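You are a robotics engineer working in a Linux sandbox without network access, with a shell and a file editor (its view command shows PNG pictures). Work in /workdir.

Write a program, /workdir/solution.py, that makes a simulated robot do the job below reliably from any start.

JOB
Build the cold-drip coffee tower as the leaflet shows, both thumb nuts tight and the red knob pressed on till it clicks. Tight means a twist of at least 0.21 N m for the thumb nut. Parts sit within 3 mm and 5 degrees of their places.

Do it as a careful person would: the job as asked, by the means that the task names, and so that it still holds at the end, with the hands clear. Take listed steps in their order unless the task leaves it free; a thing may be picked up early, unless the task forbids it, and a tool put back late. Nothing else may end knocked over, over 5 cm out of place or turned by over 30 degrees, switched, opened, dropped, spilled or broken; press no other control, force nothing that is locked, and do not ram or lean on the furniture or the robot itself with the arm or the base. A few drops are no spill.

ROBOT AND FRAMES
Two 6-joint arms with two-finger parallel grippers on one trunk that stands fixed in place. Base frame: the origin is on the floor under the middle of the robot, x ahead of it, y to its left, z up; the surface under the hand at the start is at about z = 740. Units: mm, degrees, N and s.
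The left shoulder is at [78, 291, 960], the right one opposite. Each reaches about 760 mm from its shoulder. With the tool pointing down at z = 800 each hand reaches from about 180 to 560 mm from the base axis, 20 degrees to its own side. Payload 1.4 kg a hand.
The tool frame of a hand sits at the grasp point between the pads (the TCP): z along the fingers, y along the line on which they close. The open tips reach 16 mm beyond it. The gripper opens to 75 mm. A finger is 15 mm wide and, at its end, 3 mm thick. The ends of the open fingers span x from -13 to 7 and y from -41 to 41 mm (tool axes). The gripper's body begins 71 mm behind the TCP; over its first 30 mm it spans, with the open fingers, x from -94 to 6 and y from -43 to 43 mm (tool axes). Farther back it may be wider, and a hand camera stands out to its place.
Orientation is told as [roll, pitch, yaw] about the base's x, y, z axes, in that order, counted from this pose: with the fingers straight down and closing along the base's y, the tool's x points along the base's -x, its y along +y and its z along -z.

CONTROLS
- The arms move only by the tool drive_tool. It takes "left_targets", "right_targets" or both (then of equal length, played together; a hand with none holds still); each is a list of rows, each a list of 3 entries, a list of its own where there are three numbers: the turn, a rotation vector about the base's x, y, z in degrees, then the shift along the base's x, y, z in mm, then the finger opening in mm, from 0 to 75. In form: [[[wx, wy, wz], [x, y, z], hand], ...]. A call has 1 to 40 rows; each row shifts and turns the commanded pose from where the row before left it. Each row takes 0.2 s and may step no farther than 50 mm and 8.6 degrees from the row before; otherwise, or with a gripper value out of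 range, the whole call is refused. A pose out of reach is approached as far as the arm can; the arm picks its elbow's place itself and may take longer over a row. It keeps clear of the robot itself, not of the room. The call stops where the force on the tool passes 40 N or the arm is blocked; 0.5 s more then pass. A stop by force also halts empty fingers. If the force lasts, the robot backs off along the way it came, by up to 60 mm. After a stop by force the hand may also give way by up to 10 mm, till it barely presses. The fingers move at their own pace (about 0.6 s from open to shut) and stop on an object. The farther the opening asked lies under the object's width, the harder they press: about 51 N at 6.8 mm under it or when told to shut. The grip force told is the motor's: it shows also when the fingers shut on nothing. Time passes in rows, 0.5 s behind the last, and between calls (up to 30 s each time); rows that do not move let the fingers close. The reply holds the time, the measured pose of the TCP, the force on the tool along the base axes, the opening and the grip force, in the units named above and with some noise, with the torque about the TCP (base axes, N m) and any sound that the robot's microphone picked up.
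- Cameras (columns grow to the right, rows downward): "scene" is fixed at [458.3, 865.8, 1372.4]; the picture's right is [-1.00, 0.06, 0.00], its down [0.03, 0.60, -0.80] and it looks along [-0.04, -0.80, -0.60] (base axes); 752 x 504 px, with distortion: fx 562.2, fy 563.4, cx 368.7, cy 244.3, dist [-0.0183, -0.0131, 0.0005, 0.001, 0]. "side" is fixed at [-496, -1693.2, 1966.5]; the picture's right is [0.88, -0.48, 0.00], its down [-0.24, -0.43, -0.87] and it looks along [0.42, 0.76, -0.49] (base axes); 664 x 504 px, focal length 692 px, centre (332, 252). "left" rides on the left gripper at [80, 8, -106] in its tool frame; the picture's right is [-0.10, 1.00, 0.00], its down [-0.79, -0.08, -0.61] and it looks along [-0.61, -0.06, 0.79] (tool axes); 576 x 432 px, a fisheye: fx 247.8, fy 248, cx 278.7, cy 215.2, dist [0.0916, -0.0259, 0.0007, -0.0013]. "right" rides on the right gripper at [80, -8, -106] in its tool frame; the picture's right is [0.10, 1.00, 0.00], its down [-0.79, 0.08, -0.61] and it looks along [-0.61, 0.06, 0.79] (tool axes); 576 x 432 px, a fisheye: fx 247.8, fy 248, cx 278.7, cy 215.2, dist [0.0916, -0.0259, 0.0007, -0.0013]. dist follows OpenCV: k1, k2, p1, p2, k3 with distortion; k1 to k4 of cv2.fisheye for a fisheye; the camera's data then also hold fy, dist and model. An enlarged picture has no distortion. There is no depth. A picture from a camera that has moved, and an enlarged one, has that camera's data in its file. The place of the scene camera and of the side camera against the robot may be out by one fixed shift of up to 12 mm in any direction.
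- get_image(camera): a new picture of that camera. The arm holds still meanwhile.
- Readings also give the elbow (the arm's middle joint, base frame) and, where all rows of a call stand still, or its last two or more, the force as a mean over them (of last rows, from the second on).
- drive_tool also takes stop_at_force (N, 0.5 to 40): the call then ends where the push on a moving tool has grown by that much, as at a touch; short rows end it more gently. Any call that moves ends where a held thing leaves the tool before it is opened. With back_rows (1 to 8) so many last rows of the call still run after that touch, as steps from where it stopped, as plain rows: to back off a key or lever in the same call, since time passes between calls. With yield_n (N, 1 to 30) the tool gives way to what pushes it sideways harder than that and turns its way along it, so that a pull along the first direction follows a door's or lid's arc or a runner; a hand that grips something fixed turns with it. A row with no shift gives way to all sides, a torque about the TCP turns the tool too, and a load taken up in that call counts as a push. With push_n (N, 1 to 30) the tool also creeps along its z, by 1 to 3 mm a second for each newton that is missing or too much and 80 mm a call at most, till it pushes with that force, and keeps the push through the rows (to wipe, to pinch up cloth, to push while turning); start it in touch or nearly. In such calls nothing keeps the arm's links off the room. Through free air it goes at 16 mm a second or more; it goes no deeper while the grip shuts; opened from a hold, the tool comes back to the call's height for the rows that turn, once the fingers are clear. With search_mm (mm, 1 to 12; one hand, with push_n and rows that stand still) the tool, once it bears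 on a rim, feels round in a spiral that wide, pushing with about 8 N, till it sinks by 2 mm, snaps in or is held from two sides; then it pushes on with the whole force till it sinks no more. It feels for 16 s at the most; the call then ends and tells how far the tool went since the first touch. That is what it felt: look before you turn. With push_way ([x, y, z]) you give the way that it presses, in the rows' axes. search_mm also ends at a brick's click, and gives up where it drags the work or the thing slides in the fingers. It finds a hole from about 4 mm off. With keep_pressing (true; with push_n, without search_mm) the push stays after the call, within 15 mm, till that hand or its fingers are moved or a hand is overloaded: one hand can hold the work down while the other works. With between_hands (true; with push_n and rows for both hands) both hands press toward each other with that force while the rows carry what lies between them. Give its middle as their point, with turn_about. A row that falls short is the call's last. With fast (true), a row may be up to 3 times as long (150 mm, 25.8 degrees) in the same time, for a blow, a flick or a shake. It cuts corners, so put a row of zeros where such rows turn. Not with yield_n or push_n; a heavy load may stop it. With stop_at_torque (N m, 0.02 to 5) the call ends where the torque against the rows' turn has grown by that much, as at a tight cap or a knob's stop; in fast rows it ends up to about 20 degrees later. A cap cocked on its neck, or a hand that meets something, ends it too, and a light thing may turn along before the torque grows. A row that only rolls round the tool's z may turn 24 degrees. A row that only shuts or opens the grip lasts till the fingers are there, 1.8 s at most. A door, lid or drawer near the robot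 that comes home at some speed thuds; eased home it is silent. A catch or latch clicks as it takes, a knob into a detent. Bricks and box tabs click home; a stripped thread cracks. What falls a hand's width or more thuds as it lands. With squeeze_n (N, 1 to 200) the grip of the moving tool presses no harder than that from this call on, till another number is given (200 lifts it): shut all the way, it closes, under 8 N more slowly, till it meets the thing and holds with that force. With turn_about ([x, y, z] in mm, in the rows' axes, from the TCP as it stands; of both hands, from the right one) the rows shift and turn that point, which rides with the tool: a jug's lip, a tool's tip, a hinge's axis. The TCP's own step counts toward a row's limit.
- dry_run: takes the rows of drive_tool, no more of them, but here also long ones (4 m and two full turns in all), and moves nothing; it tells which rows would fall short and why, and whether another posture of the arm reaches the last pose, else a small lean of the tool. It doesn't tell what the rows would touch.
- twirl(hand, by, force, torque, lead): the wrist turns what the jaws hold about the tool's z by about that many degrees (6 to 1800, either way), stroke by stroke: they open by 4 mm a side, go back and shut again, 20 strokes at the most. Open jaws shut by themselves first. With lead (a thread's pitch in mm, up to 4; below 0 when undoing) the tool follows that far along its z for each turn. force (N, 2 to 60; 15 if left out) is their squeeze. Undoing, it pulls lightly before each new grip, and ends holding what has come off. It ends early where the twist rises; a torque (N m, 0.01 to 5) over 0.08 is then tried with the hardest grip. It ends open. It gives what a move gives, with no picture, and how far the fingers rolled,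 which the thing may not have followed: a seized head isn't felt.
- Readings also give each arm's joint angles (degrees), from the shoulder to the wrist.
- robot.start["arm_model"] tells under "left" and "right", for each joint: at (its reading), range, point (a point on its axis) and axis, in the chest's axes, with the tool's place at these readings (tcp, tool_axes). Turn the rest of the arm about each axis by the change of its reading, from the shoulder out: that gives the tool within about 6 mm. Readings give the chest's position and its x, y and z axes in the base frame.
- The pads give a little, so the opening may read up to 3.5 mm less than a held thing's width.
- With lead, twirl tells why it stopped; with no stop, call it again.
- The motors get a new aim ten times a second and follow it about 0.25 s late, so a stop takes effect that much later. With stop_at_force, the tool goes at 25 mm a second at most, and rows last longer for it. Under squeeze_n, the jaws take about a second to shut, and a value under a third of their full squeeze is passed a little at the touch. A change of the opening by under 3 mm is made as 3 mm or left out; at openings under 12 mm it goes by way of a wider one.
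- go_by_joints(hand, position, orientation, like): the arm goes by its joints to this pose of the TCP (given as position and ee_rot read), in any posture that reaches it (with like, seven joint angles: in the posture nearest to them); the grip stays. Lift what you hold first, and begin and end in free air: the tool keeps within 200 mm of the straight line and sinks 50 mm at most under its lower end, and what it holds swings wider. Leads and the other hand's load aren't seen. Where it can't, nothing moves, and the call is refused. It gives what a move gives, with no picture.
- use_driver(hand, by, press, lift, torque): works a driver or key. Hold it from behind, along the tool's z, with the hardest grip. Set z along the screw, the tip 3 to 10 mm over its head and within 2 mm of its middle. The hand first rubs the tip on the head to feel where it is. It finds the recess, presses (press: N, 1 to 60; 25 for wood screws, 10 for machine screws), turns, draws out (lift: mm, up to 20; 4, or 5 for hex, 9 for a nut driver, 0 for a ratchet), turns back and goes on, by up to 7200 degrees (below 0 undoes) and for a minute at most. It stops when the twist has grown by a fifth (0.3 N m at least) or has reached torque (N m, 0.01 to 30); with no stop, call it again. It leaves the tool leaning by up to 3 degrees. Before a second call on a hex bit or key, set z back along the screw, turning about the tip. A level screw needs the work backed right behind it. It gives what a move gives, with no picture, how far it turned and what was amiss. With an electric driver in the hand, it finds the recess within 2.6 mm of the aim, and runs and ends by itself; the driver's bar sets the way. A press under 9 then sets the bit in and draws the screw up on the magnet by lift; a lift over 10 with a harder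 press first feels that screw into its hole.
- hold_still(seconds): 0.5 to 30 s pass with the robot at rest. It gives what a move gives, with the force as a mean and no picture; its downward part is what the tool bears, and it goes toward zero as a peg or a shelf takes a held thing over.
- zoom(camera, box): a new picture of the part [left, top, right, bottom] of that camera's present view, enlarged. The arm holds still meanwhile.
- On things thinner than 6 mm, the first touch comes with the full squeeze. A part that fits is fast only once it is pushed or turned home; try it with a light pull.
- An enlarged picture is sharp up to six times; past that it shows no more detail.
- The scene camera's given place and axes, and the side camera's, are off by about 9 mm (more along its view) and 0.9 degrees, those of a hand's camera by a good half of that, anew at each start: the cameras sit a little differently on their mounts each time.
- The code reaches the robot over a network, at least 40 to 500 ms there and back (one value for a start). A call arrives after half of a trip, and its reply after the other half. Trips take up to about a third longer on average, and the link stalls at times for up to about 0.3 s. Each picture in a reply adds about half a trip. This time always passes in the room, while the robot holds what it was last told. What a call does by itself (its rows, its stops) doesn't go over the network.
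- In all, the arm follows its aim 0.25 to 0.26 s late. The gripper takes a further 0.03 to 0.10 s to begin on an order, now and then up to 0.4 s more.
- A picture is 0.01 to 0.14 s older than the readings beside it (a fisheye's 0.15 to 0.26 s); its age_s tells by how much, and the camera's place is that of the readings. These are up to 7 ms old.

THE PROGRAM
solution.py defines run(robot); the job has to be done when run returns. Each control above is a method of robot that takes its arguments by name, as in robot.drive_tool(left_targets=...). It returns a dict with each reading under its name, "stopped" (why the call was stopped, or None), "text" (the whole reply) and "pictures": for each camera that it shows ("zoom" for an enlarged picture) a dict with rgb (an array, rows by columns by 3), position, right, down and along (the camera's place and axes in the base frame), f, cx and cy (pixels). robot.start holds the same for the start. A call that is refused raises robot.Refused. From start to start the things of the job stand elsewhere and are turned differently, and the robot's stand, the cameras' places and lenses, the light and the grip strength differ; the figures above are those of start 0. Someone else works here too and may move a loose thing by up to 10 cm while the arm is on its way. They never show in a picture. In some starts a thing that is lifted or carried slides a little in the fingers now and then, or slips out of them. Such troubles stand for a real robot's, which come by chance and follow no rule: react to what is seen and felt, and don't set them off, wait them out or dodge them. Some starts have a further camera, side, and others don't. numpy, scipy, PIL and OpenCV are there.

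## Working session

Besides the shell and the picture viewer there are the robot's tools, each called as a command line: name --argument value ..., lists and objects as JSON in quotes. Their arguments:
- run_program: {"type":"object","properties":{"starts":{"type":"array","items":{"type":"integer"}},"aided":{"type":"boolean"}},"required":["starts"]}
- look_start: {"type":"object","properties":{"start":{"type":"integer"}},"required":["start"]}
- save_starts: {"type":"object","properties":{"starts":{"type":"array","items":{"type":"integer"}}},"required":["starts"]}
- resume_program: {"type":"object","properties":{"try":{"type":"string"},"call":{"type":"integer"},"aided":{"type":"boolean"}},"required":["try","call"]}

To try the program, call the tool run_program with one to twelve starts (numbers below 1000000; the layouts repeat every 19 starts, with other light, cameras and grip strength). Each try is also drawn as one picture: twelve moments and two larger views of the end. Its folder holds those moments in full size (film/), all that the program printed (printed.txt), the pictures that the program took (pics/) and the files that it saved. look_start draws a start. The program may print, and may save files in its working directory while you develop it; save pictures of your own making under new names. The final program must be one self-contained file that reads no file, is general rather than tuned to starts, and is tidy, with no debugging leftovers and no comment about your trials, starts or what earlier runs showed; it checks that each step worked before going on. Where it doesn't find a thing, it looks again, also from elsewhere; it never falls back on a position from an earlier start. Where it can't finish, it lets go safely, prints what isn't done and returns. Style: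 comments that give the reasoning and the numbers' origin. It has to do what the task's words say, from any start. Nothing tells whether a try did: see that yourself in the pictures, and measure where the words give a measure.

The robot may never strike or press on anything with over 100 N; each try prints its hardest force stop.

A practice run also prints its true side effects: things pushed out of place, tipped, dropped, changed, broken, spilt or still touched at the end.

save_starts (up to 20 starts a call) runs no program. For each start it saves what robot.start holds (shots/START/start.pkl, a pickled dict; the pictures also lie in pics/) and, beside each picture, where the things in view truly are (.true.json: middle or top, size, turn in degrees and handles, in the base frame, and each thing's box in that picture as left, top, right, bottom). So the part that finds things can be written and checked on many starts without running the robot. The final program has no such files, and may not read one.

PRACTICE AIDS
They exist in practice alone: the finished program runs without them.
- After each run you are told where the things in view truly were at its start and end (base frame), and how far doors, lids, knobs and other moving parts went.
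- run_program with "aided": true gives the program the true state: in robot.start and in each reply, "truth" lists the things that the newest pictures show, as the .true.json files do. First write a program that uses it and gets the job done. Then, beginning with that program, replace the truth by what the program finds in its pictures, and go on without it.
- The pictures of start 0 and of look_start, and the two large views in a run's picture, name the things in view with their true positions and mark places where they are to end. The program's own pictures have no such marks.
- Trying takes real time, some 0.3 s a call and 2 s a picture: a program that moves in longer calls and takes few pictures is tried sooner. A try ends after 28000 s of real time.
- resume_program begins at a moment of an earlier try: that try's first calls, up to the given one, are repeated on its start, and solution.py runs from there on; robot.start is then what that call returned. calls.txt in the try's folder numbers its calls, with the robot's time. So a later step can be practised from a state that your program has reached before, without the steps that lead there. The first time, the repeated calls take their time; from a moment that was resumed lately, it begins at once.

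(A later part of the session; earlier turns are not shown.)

View /workdir/pics/m.png

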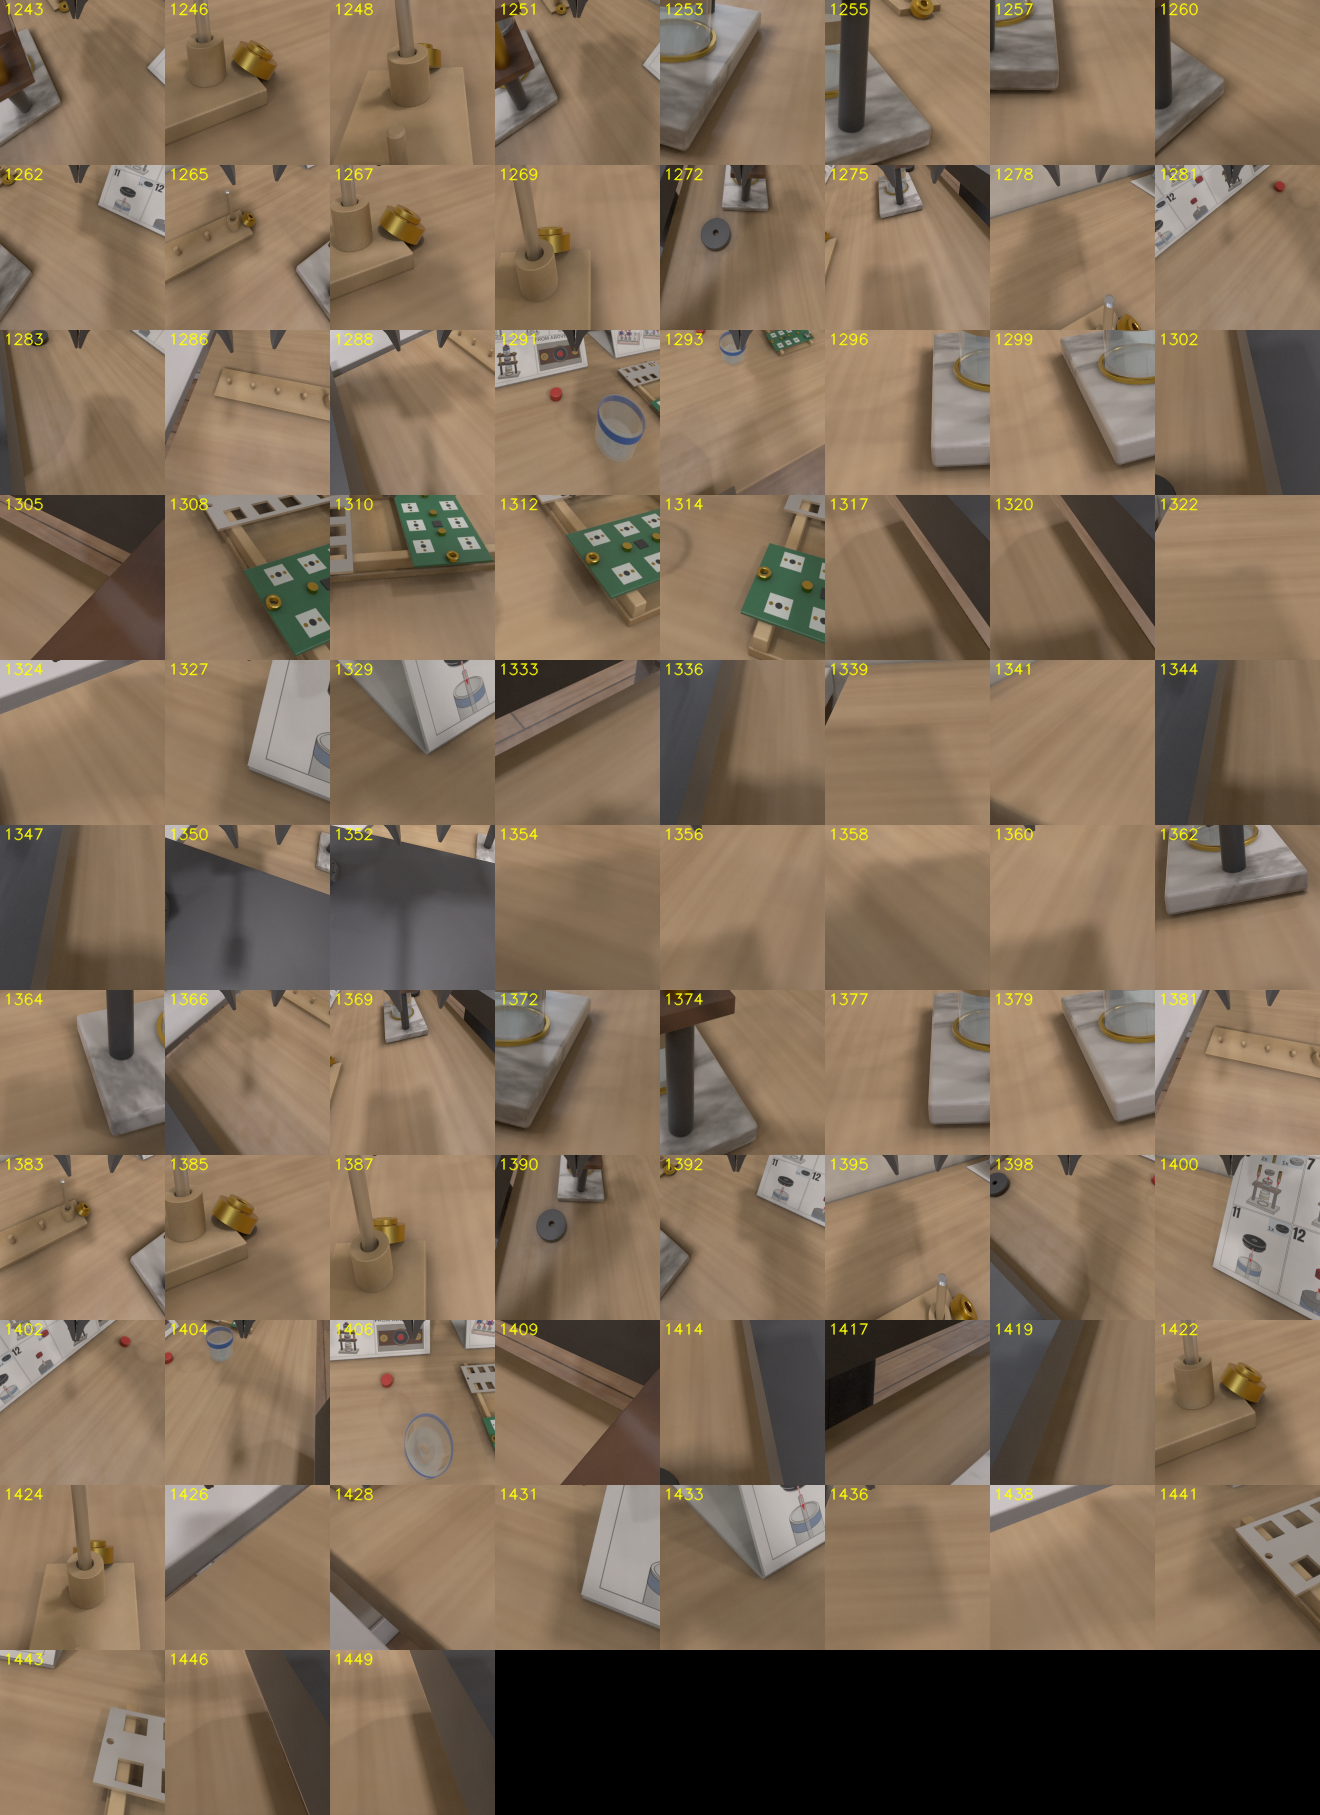

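```bash
cd /workdir; for f in runs/03[2789]*/log.txt runs/043*/log.txt; do grep -h "SLIP" $f | sed "s|^|${f:5:11} |; s/ base \[.*//; s/t[0-9]* r[0-9]*//; s/\.0//g" ; done | cut -c1-190
```

```text
032_start0/ [118 ] SLIP long 2 [501.91 2073 919.57] 0 truth [([539, 245, 790], -87, 0), ([590, 265, 800], -67, 0)]
032_start0/ [788 ] SLIP nut 2 [469.15  50.86 784.67] 0 truth [([496, 76, 747], 91, 0)]
032_start21 [504 ] SLIP shelf 2 [333.26 191.94 8158] 23.2 truth [([280, -5, 864], -85, 0), ([279, 251, 746], 54, 0)]
032_start21 [841 ] SLIP nut 2 [430.5  -22.95 832.25] 0 truth [([290, 61, 959], -174, 0)]
032_start26 [159 ] SLIP long 2 [506.32 276.48 902.92] 0 truth [([523, 399, 800], -96, 0), ([571, 298, 750], -174, 91)]
032_start28 [1050 ] SLIP reservoir [362.12 -58.49 980.14] 21.4 truth [([438, -46, 772], -132, 57)]
032_start31 [54 ] SLIP disc [302.34 -49.9  771.95] 34.2 truth [([313, -47, 748], -166, 0)]
032_start31 [142 ] SLIP long 2 [548.75 304.85 803.14] 0 truth [([542, 353, 800], -84, 0), ([548, 304, 800], -58, 0)]
037_start13 [175 ] SLIP long 1 [516.19 380.52 800.31] 0 truth [([300, 64, 808], -174, 0), ([503, 377, 800], -95, 0)]
037_start13 [505 ] SLIP short 1 [409.46  25.29 935.42] 0 truth [([481, 63, 749], -99, 90), ([291, 62, 905], -130, 0)]
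037_start13 [538 ] SLIP short 1 [510.15 -50.84 832.79] 0 truth [([518, 18, 748], 12, 90), ([291, 62, 905], -130, 0)]
037_start13 [682 ] SLIP shelf 2 [452.25  -5.58 770.14] 22.2 truth [([442, -6, 746], -61, 0), ([289, -1, 864], 88, 0)]
037_start13 [700 ] SLIP shelf 2 [429.37  57.59 940.67] 8 truth [([476, 33, 746], -72, 0), ([289, -1, 864], 88, 0)]
037_start17 [191 ] SLIP long 1 [356.93 -14.67 959.27] 0 truth [([418, -59, 749], -161, 91), ([287, 64, 808], -49, 0)]
037_start17 [533 ] SLIP mesh [409.49  13.35 870.25] 0 truth [([416, -12, 754], 38, 0)]
037_start17 [788 ] SLIP nut 1 [3347 175.23 952.5 ] 1.1 truth [([418, -281, 747], 82, 0)]
037_start27 [247 ] SLIP carafe [ 478.8  -318.74  838.49] 8 truth [([524, -389, 782], -64, 58)]
037_start31 [1136 ] SLIP reservoir [ 304.27 -261.61  7852] 27 truth [([317, -263, 780], -163, 2)]
037_start5/ [542 ] SLIP collar [383.58 -14.34 968.97] 14 truth [([456, -1, 748], -66, 0)]
037_start5/ [612 ] SLIP nut 1 [306.82  86.96 974.72] 0 truth [([586, 175, 747], 147, 0)]
039_start14 [121 ] SLIP long 2 [560.74 303.11 796.34] 0 truth [([570, 347, 800], -107, 0), ([556, 299, 800], -113, 0)]
039_start14 [1349 ] SLIP knob [ 344.39  -93.88 1048.39] 0 truth []
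039_start18 [486 ] SLIP shelf 2 [550.42 109.61 767.87] 6.8 truth [([561, 102, 746], 86, 0), ([300, -4, 864], -89, 0)]
039_start18 [1079 ] SLIP lid [452.4  -13.62 905.1 ] 17.4 truth [([468, -5, 748], -59, 0)]
039_start26 [251 ] SLIP long 1 [311.4  -55.39 982.85] 0 truth [([328, -41, 808], -166, 3), ([297, 65, 808], 163, 0)]
039_start27 [970 ] SLIP reservoir [ 4571 -167.85  782.91] 1.9 truth [([455, -169, 779], 56, 0)]
039_start27 [1079 ] SLIP lid [445.88  65.58 943.79] 15 truth [([471, 55, 748], -116, 0)]
039_start39 [1019 ] SLIP shelf 1 [441.48 117.27 810.6 ] 15.2 truth [([446, 123, 746], -92, 0), ([359, 214, 746], -94, 0)]
043_start32 [92 ] SLIP lid [372.41 3004 8595] 27.2 truth [([373, 271, 748], -147, 0)]
043_start32 [780 ] SLIP nut 2 [418.34 -19.52 750.56] 20.9 truth [([296, 68, 959], 98, 0)]
043_start32 [1029 ] SLIP valve [527.75 230.67 790.15] 0 truth [([522, 228, 799], -76, 1)]
043_start50 [539 ] SLIP short 1 [346.25 -38.39 960.5 ] 0 truth [([313, 67, 905], -128, 0), ([387, -18, 777], -117, 0)]
043_start50 [725 ] SLIP nut 1 [300.85 330.64 772.73] 0 truth [([315, 326, 747], -170, 0)]
043_start55 [434 ] SLIP short 2 [297.24  61.87 989.95] 9.8 truth [([206, 162, 755], -169, 82), ([589, 47, 785], -72, 0)]
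```

```bash
cd /workdir; cmp solution.py dev/sol_v1.py && echo same; wc -l solution.py; ls runs | tail -12; ls runs/044_start1000 runs/044_start1000/film
```

```text
same
2753 solution.py
043_start55
043_start58
044_start1000
044_start1001
044_start1002
044_start1003
044_start1004
044_start1005
044_start1006
044_start1007
044_start1008
044_start1009
runs/044_start1000:
calls.txt
film
film.png
pics
printed.txt
solution.py

runs/044_start1000/film:
00_0s.png
01_78s.png
02_139s.png
03_290s.png
04_454s.png
05_692s.png
06_956s.png
07_1182s.png
08_1456s.png
09_1994s.png
10_2459s.png
11_2923s.png
```

View /workdir/runs/044_start1000/film.png

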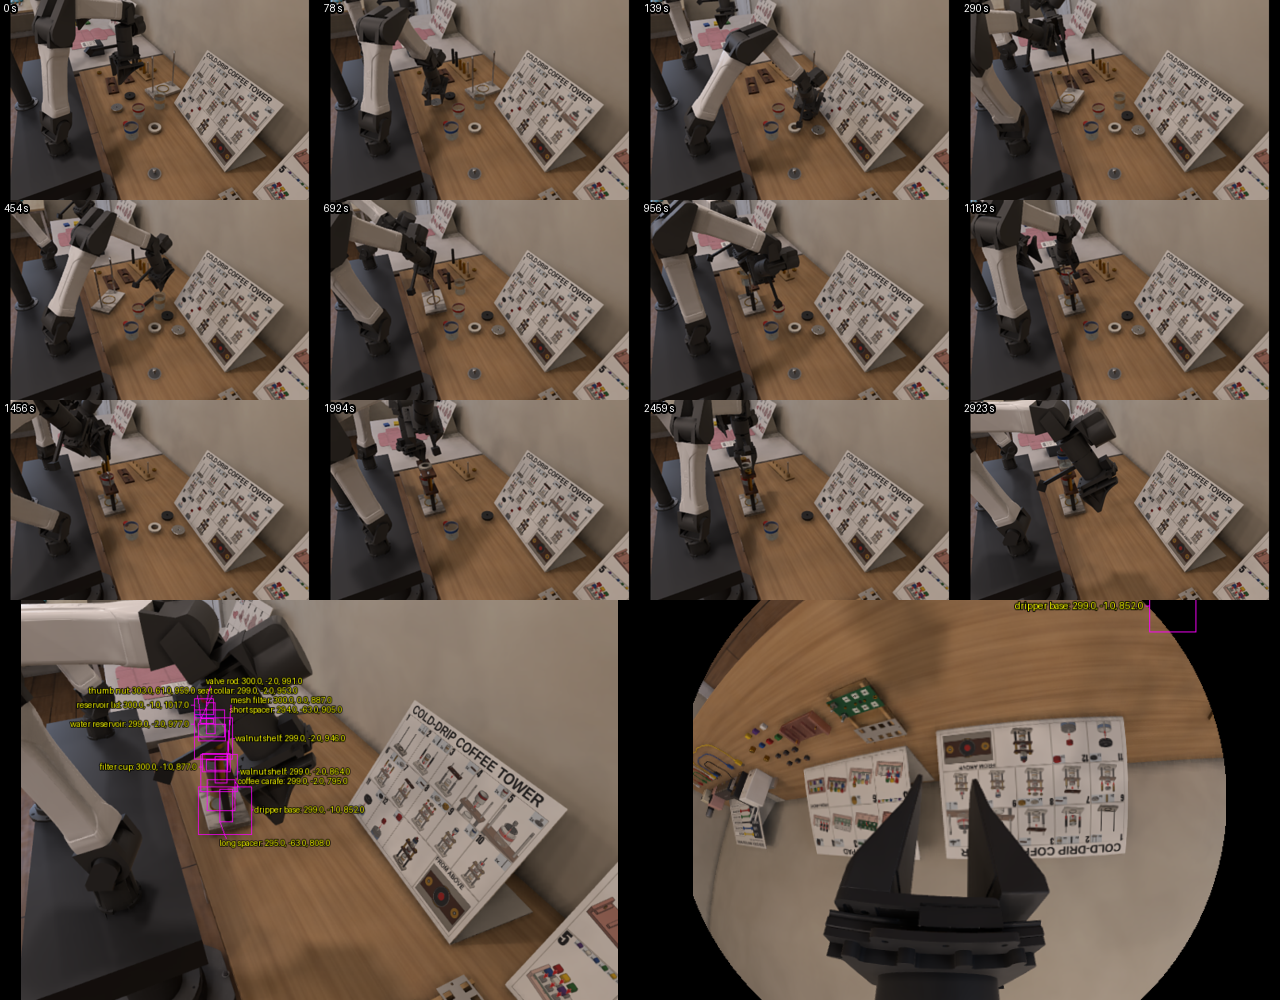

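```bash
cd /workdir; for s in 1000 1001 1002 1003 1004 1005 1006 1007 1008 1009; do echo == $s; cat runs/044_start$s/printed.txt | head -20; tail -1 runs/044_start$s/calls.txt; done; python3 -c "
from PIL import Image
im=Image.open('runs/044_start1000/film.png'); print(im.size)
im=Image.open('runs/044_start1000/film/11_2923s.png'); print(im.size)"
```

```text
== 1000
1501 2922.7 s drive_tool
== 1001
1274 2796.7 s drive_tool
== 1002
1162 2152.1 s drive_tool
== 1003
1216 2217.7 s drive_tool
== 1004
1700 3188.9 s drive_tool
== 1005
1308 2398.3 s drive_tool
== 1006
Stopped: the nut is out of reach. Not done: nut 2, reservoir, valve, lid, knob.
1380 2736.8 s drive_tool
== 1007
1629 4037.6 s drive_tool
== 1008
1115 1974.7 s drive_tool
== 1009
1140 2028.3 s drive_tool
(1280, 1000)
(640, 400)
```

```bash
cd /workdir; for s in 1000 1001 1002 1003 1004 1005 1006 1007 1008 1009; do echo == $s; ls runs/044_start$s/pics | grep png | sort -n | tail -6 | tr '\n' ' '; echo; done; cat dev/pv.py; sed -n 1,80p solution.py
```

```text
== 1000
1547_zoom.png 1548_zoom.png 1551_zoom.png 1552_zoom.png 1559_zoom.png 1560_zoom.png 
== 1001
1322_zoom.png 1323_zoom.png 1326_zoom.png 1327_zoom.png 1331_zoom.png 1332_zoom.png 
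== 1002
1201_zoom.png 1202_zoom.png 1205_zoom.png 1206_zoom.png 1214_zoom.png 1215_zoom.png 
== 1003
1261_zoom.png 1262_zoom.png 1265_zoom.png 1266_zoom.png 1270_zoom.png 1271_zoom.png 
== 1004
1749_zoom.png 1750_zoom.png 1752_zoom.png 1753_zoom.png 1760_zoom.png 1761_zoom.png 
== 1005
1348_zoom.png 1349_zoom.png 1352_zoom.png 1353_zoom.png 1360_zoom.png 1361_zoom.png 
== 1006
1436_zoom.png 1438_zoom.png 1441_zoom.png 1443_zoom.png 1446_zoom.png 1449_zoom.png 
== 1007
1679_zoom.png 1680_zoom.png 1683_zoom.png 1684_zoom.png 1690_zoom.png 1691_zoom.png 
== 1008
1151_zoom.png 1152_zoom.png 1155_zoom.png 1156_zoom.png 1163_zoom.png 1164_zoom.png 
== 1009
1183_zoom.png 1184_zoom.png 1187_zoom.png 1188_zoom.png 1192_zoom.png 1193_zoom.png 
"""pv.py RUN first last [stride] [size]: montage of a run's own pictures by call number"""
import sys,glob,cv2,numpy as np
d=glob.glob(f'/workdir/runs/*{sys.argv[1]}')[-1]; a,b=int(sys.argv[2]),int(sys.argv[3]); st=int(sys.argv[4]) if len(sys.argv)>4 else 1; S=int(sys.argv[5]) if len(sys.argv)>5 else 220
fs=sorted((int(f.split('/')[-1].split('_')[0]),f) for f in glob.glob(d+'/pics/*.png')); fs=[x for x in fs if a<=x[0]<=b][::st]
ims=[]
for n,f in fs:
    im=cv2.resize((255*(cv2.imread(f)/255.)**.7).astype(np.uint8)[::-1,::-1],(S,S),interpolation=cv2.INTER_AREA); cv2.putText(im,str(n),(3,14),0,.5,(0,255,255),1,cv2.LINE_AA); ims.append(im)
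C=1320//S; ims+=[np.zeros_like(ims[0])]*(-len(ims)%C)
cv2.imwrite('/workdir/pics/m.png',np.vstack([np.hstack(ims[i:i+C]) for i in range(0,len(ims),C)]))
"""Build the cold-drip coffee tower in the order of its leaflet."""
import collections
import contextlib
import functools
import itertools

import cv2
import numpy as np
from scipy.sparse.csgraph import dijkstra
from scipy.spatial import ConvexHull
from scipy.spatial.distance import cdist

TABLE = 740.0       # height of the work top, from the task
OPEN = 75.0         # the gripper's widest opening


class Trouble(Exception):
    """A step did not work out."""



# ---------------------------------------------------------------------------
# Geometry. Poses are 4 x 4 matrices; lengths are in mm and angles in degrees.
# ---------------------------------------------------------------------------

def rot(vector):
    return cv2.Rodrigues(np.radians(np.asarray(vector, float)))[0]


def rotvec(R):
    sine = np.array([R[2, 1] - R[1, 2], R[0, 2] - R[2, 0], R[1, 0] - R[0, 1]]) / 2
    size, cosine = np.linalg.norm(sine), (np.trace(R) - 1) / 2
    if size < 1e-4 and cosine < 0:
        return np.degrees(cv2.Rodrigues(np.ascontiguousarray(R))[0].ravel())
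    return np.degrees(sine * (np.arctan2(size, cosine) / size if size > 1e-12 else 1))


def frame(*axes):
    """The rotation nearest to three rounded axes."""
    left, _, right = np.linalg.svd(np.array(axes, float).T)
    return left @ right


def pose(place=(0, 0, 0), R=None):
    T = np.eye(4)
    T[:3, 3] = place
    if R is not None:
        T[:3, :3] = R
    return T


def upright(x, y, yaw=0, z=TABLE):
    return pose((x, y, z), rot((0, 0, yaw)))


def inverse(T):
    return pose(-T[:3, :3].T @ T[:3, 3], T[:3, :3].T)


def carry(T, points):
    return np.asarray(points, float) @ T[:3, :3].T + T[:3, 3]


def carry_balls(T, balls):
    """Balls are rows of x, y, z and radius."""
    return np.c_[carry(T, balls[:, :3]), balls[:, 3]]


def nudged(T, twist):
    """T shifted and turned by six numbers given in its own axes."""
    return T @ pose(twist[:3], rot(twist[3:]))


def twist_between(A, B):
    D = inverse(A) @ B
    return np.r_[D[:3, 3], rotvec(D[:3, :3])]


def shifted(T, shift):
    return pose(T[:3, 3] + shift, T[:3, :3])
```

```bash
cd /workdir; cat > dev/endpics.py <<'E'
import sys,glob,cv2,numpy as np
run=sys.argv[1]
rows=[]
for d in sorted(glob.glob(f'/workdir/runs/{run}_*')):
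    fs=sorted((int(f.split('/')[-1].split('_')[0]),f) for f in glob.glob(d+'/pics/*.png'))
    ims=[]
    for n,f in fs[-2:]:
        im=cv2.resize((255*(cv2.imread(f)/255.)**.7).astype(np.uint8)[::-1,::-1],(220,220),interpolation=cv2.INTER_AREA); cv2.putText(im,d.split('start')[1]+' '+str(n),(3,14),0,.5,(0,255,255),1,cv2.LINE_AA); ims.append(im)
    f=sorted(glob.glob(d+'/film/11_*'))[0]
    im=cv2.imread(f); im=cv2.resize(im[0:400,120:520],(220,220)); ims.append(im)
    rows.append(np.hstack(ims))
rows+=[np.zeros_like(rows[0])]*(len(rows)%2)
cv2.imwrite('/workdir/pics/m.png',np.vstack([np.hstack(rows[i:i+2]) for i in range(0,len(rows),2)]))
E
python3 dev/endpics.py 044
```

```text
(no output)
```

View /workdir/pics/m.png

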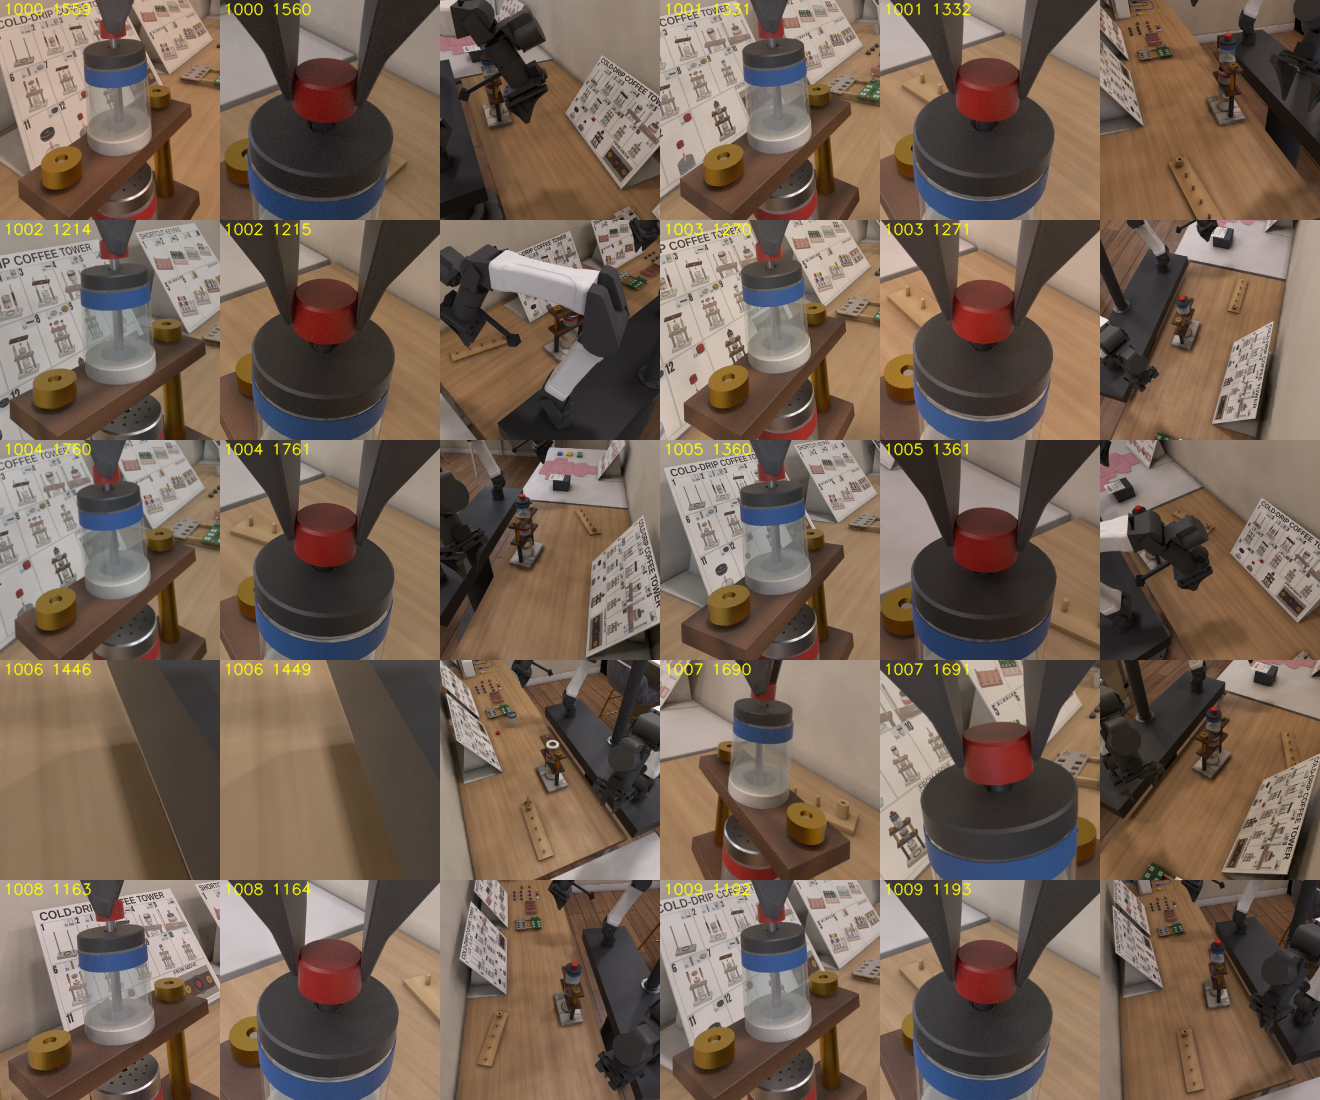

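```bash
cd /workdir; head -5 runs/044_start1007/calls.txt; ls dev/src; wc -l dev/src/*; python3 - <<'E'
import glob,re
for d in sorted(glob.glob('/workdir/runs/044_*')):
    L=[l.split() for l in open(d+'/calls.txt') if l[0].isdigit()]
    t=[float(l[1]) for l in L]
    gaps=[(int(L[i][0]),round(t[i+1]-t[i]),L[i+1][3]) for i in range(len(t)-1) if t[i+1]-t[i]>20]
    print(d[-4:],len(L),gaps)
E
```

```text
1 2.5 s drive_tool
2 2.7 s zoom
3 3.1 s zoom
4 5.5 s drive_tool
5 5.7 s zoom
00_head.py
10_geometry.py
20_shapes.py
30_chain.py
40_vision.py
45_search.py
50_arm.py
60_room.py
65_survey.py
70_plan.py
72_looking.py
75_hands.py
80_tower.py
    19 dev/src/00_head.py
   186 dev/src/10_geometry.py
   184 dev/src/20_shapes.py
   191 dev/src/30_chain.py
   180 dev/src/40_vision.py
   164 dev/src/45_search.py
   163 dev/src/50_arm.py
   281 dev/src/60_room.py
   165 dev/src/65_survey.py
   287 dev/src/70_plan.py
   207 dev/src/72_looking.py
   250 dev/src/75_hands.py
   501 dev/src/80_tower.py
  2778 total
1000 1501 [(41, 36, 'drive_tool')]
1001 1274 [(41, 36, 'drive_tool')]
1002 1162 [(41, 35, 'drive_tool')]
1003 1216 [(41, 35, 'drive_tool')]
1004 1700 [(41, 36, 'drive_tool')]
1005 1308 [(41, 36, 'drive_tool')]
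1006 1380 [(41, 34, 'drive_tool')]
1007 1629 [(41, 35, 'drive_tool')]
1008 1115 [(41, 36, 'drive_tool')]
1009 1140 [(41, 33, 'drive_tool')]
```

View /workdir/runs/044_start1007/film.png

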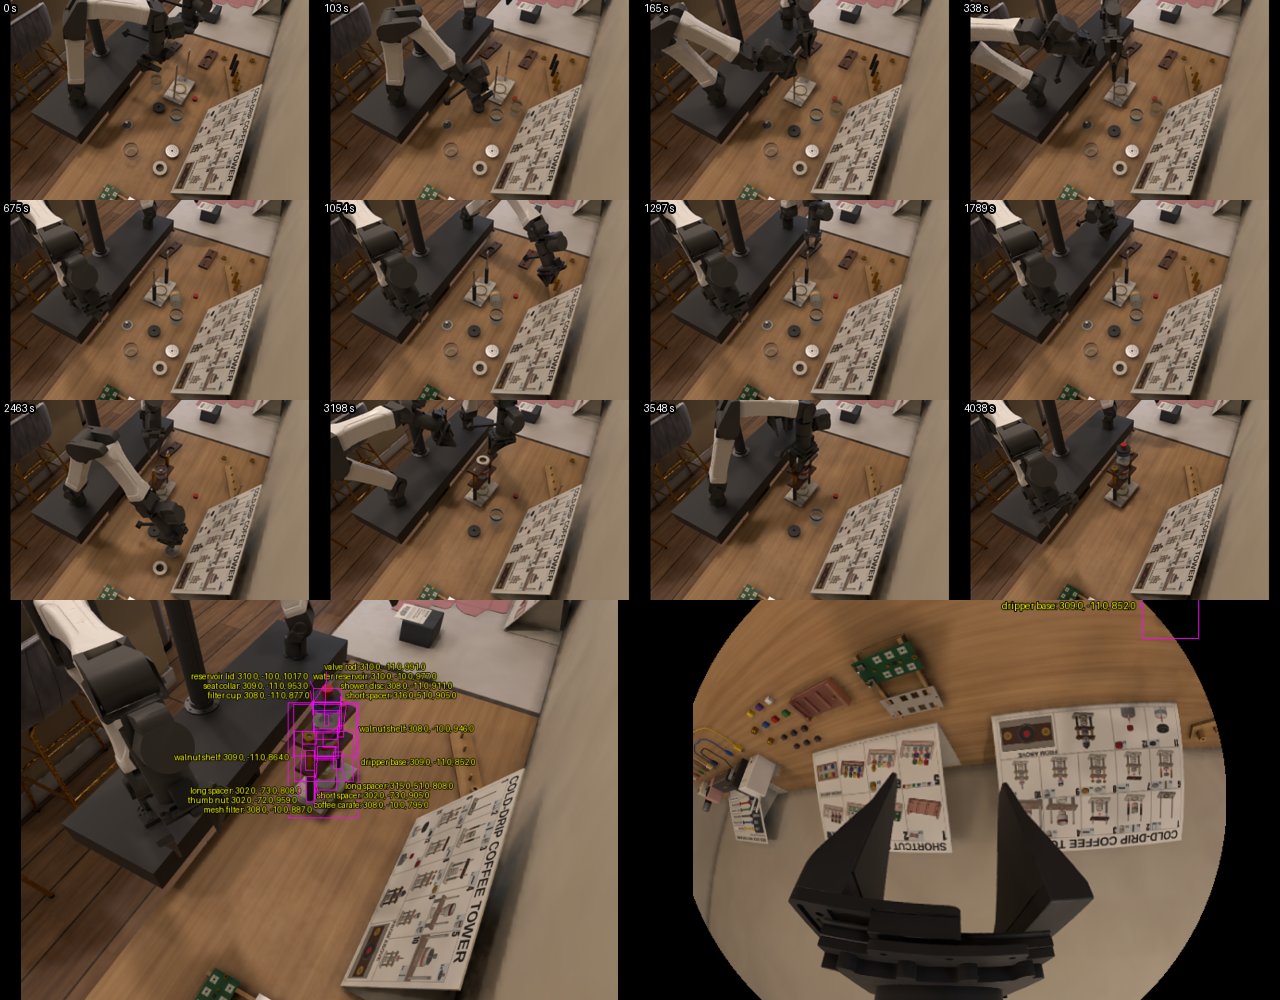

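```bash
cd /workdir; awk '$2>440 && $2<2100' runs/044_start1007/calls.txt | awk 'NR%25==1' | tr '\n' ';'; python3 dev/pv.py 044_start1007 290 780 7 165
```

```text
233 442.5 s drive_tool;258 543.4 s zoom;283 665.2 s zoom;308 769.1 s drive_tool;333 864.6 s zoom;358 977.3 s drive_tool;383 1069.8 s drive_tool;408 1176.8 s zoom;433 1283.0 s drive_tool;458 1383.3 s zoom;483 1487.4 s zoom;508 1603.4 s zoom;533 1702.0 s drive_tool;558 1794.9 s drive_tool;583 1887.2 s drive_tool;608 1955.6 s drive_tool;633 2001.0 s drive_tool;658 2044.8 s drive_tool;683 2089.6 s drive_tool;
```

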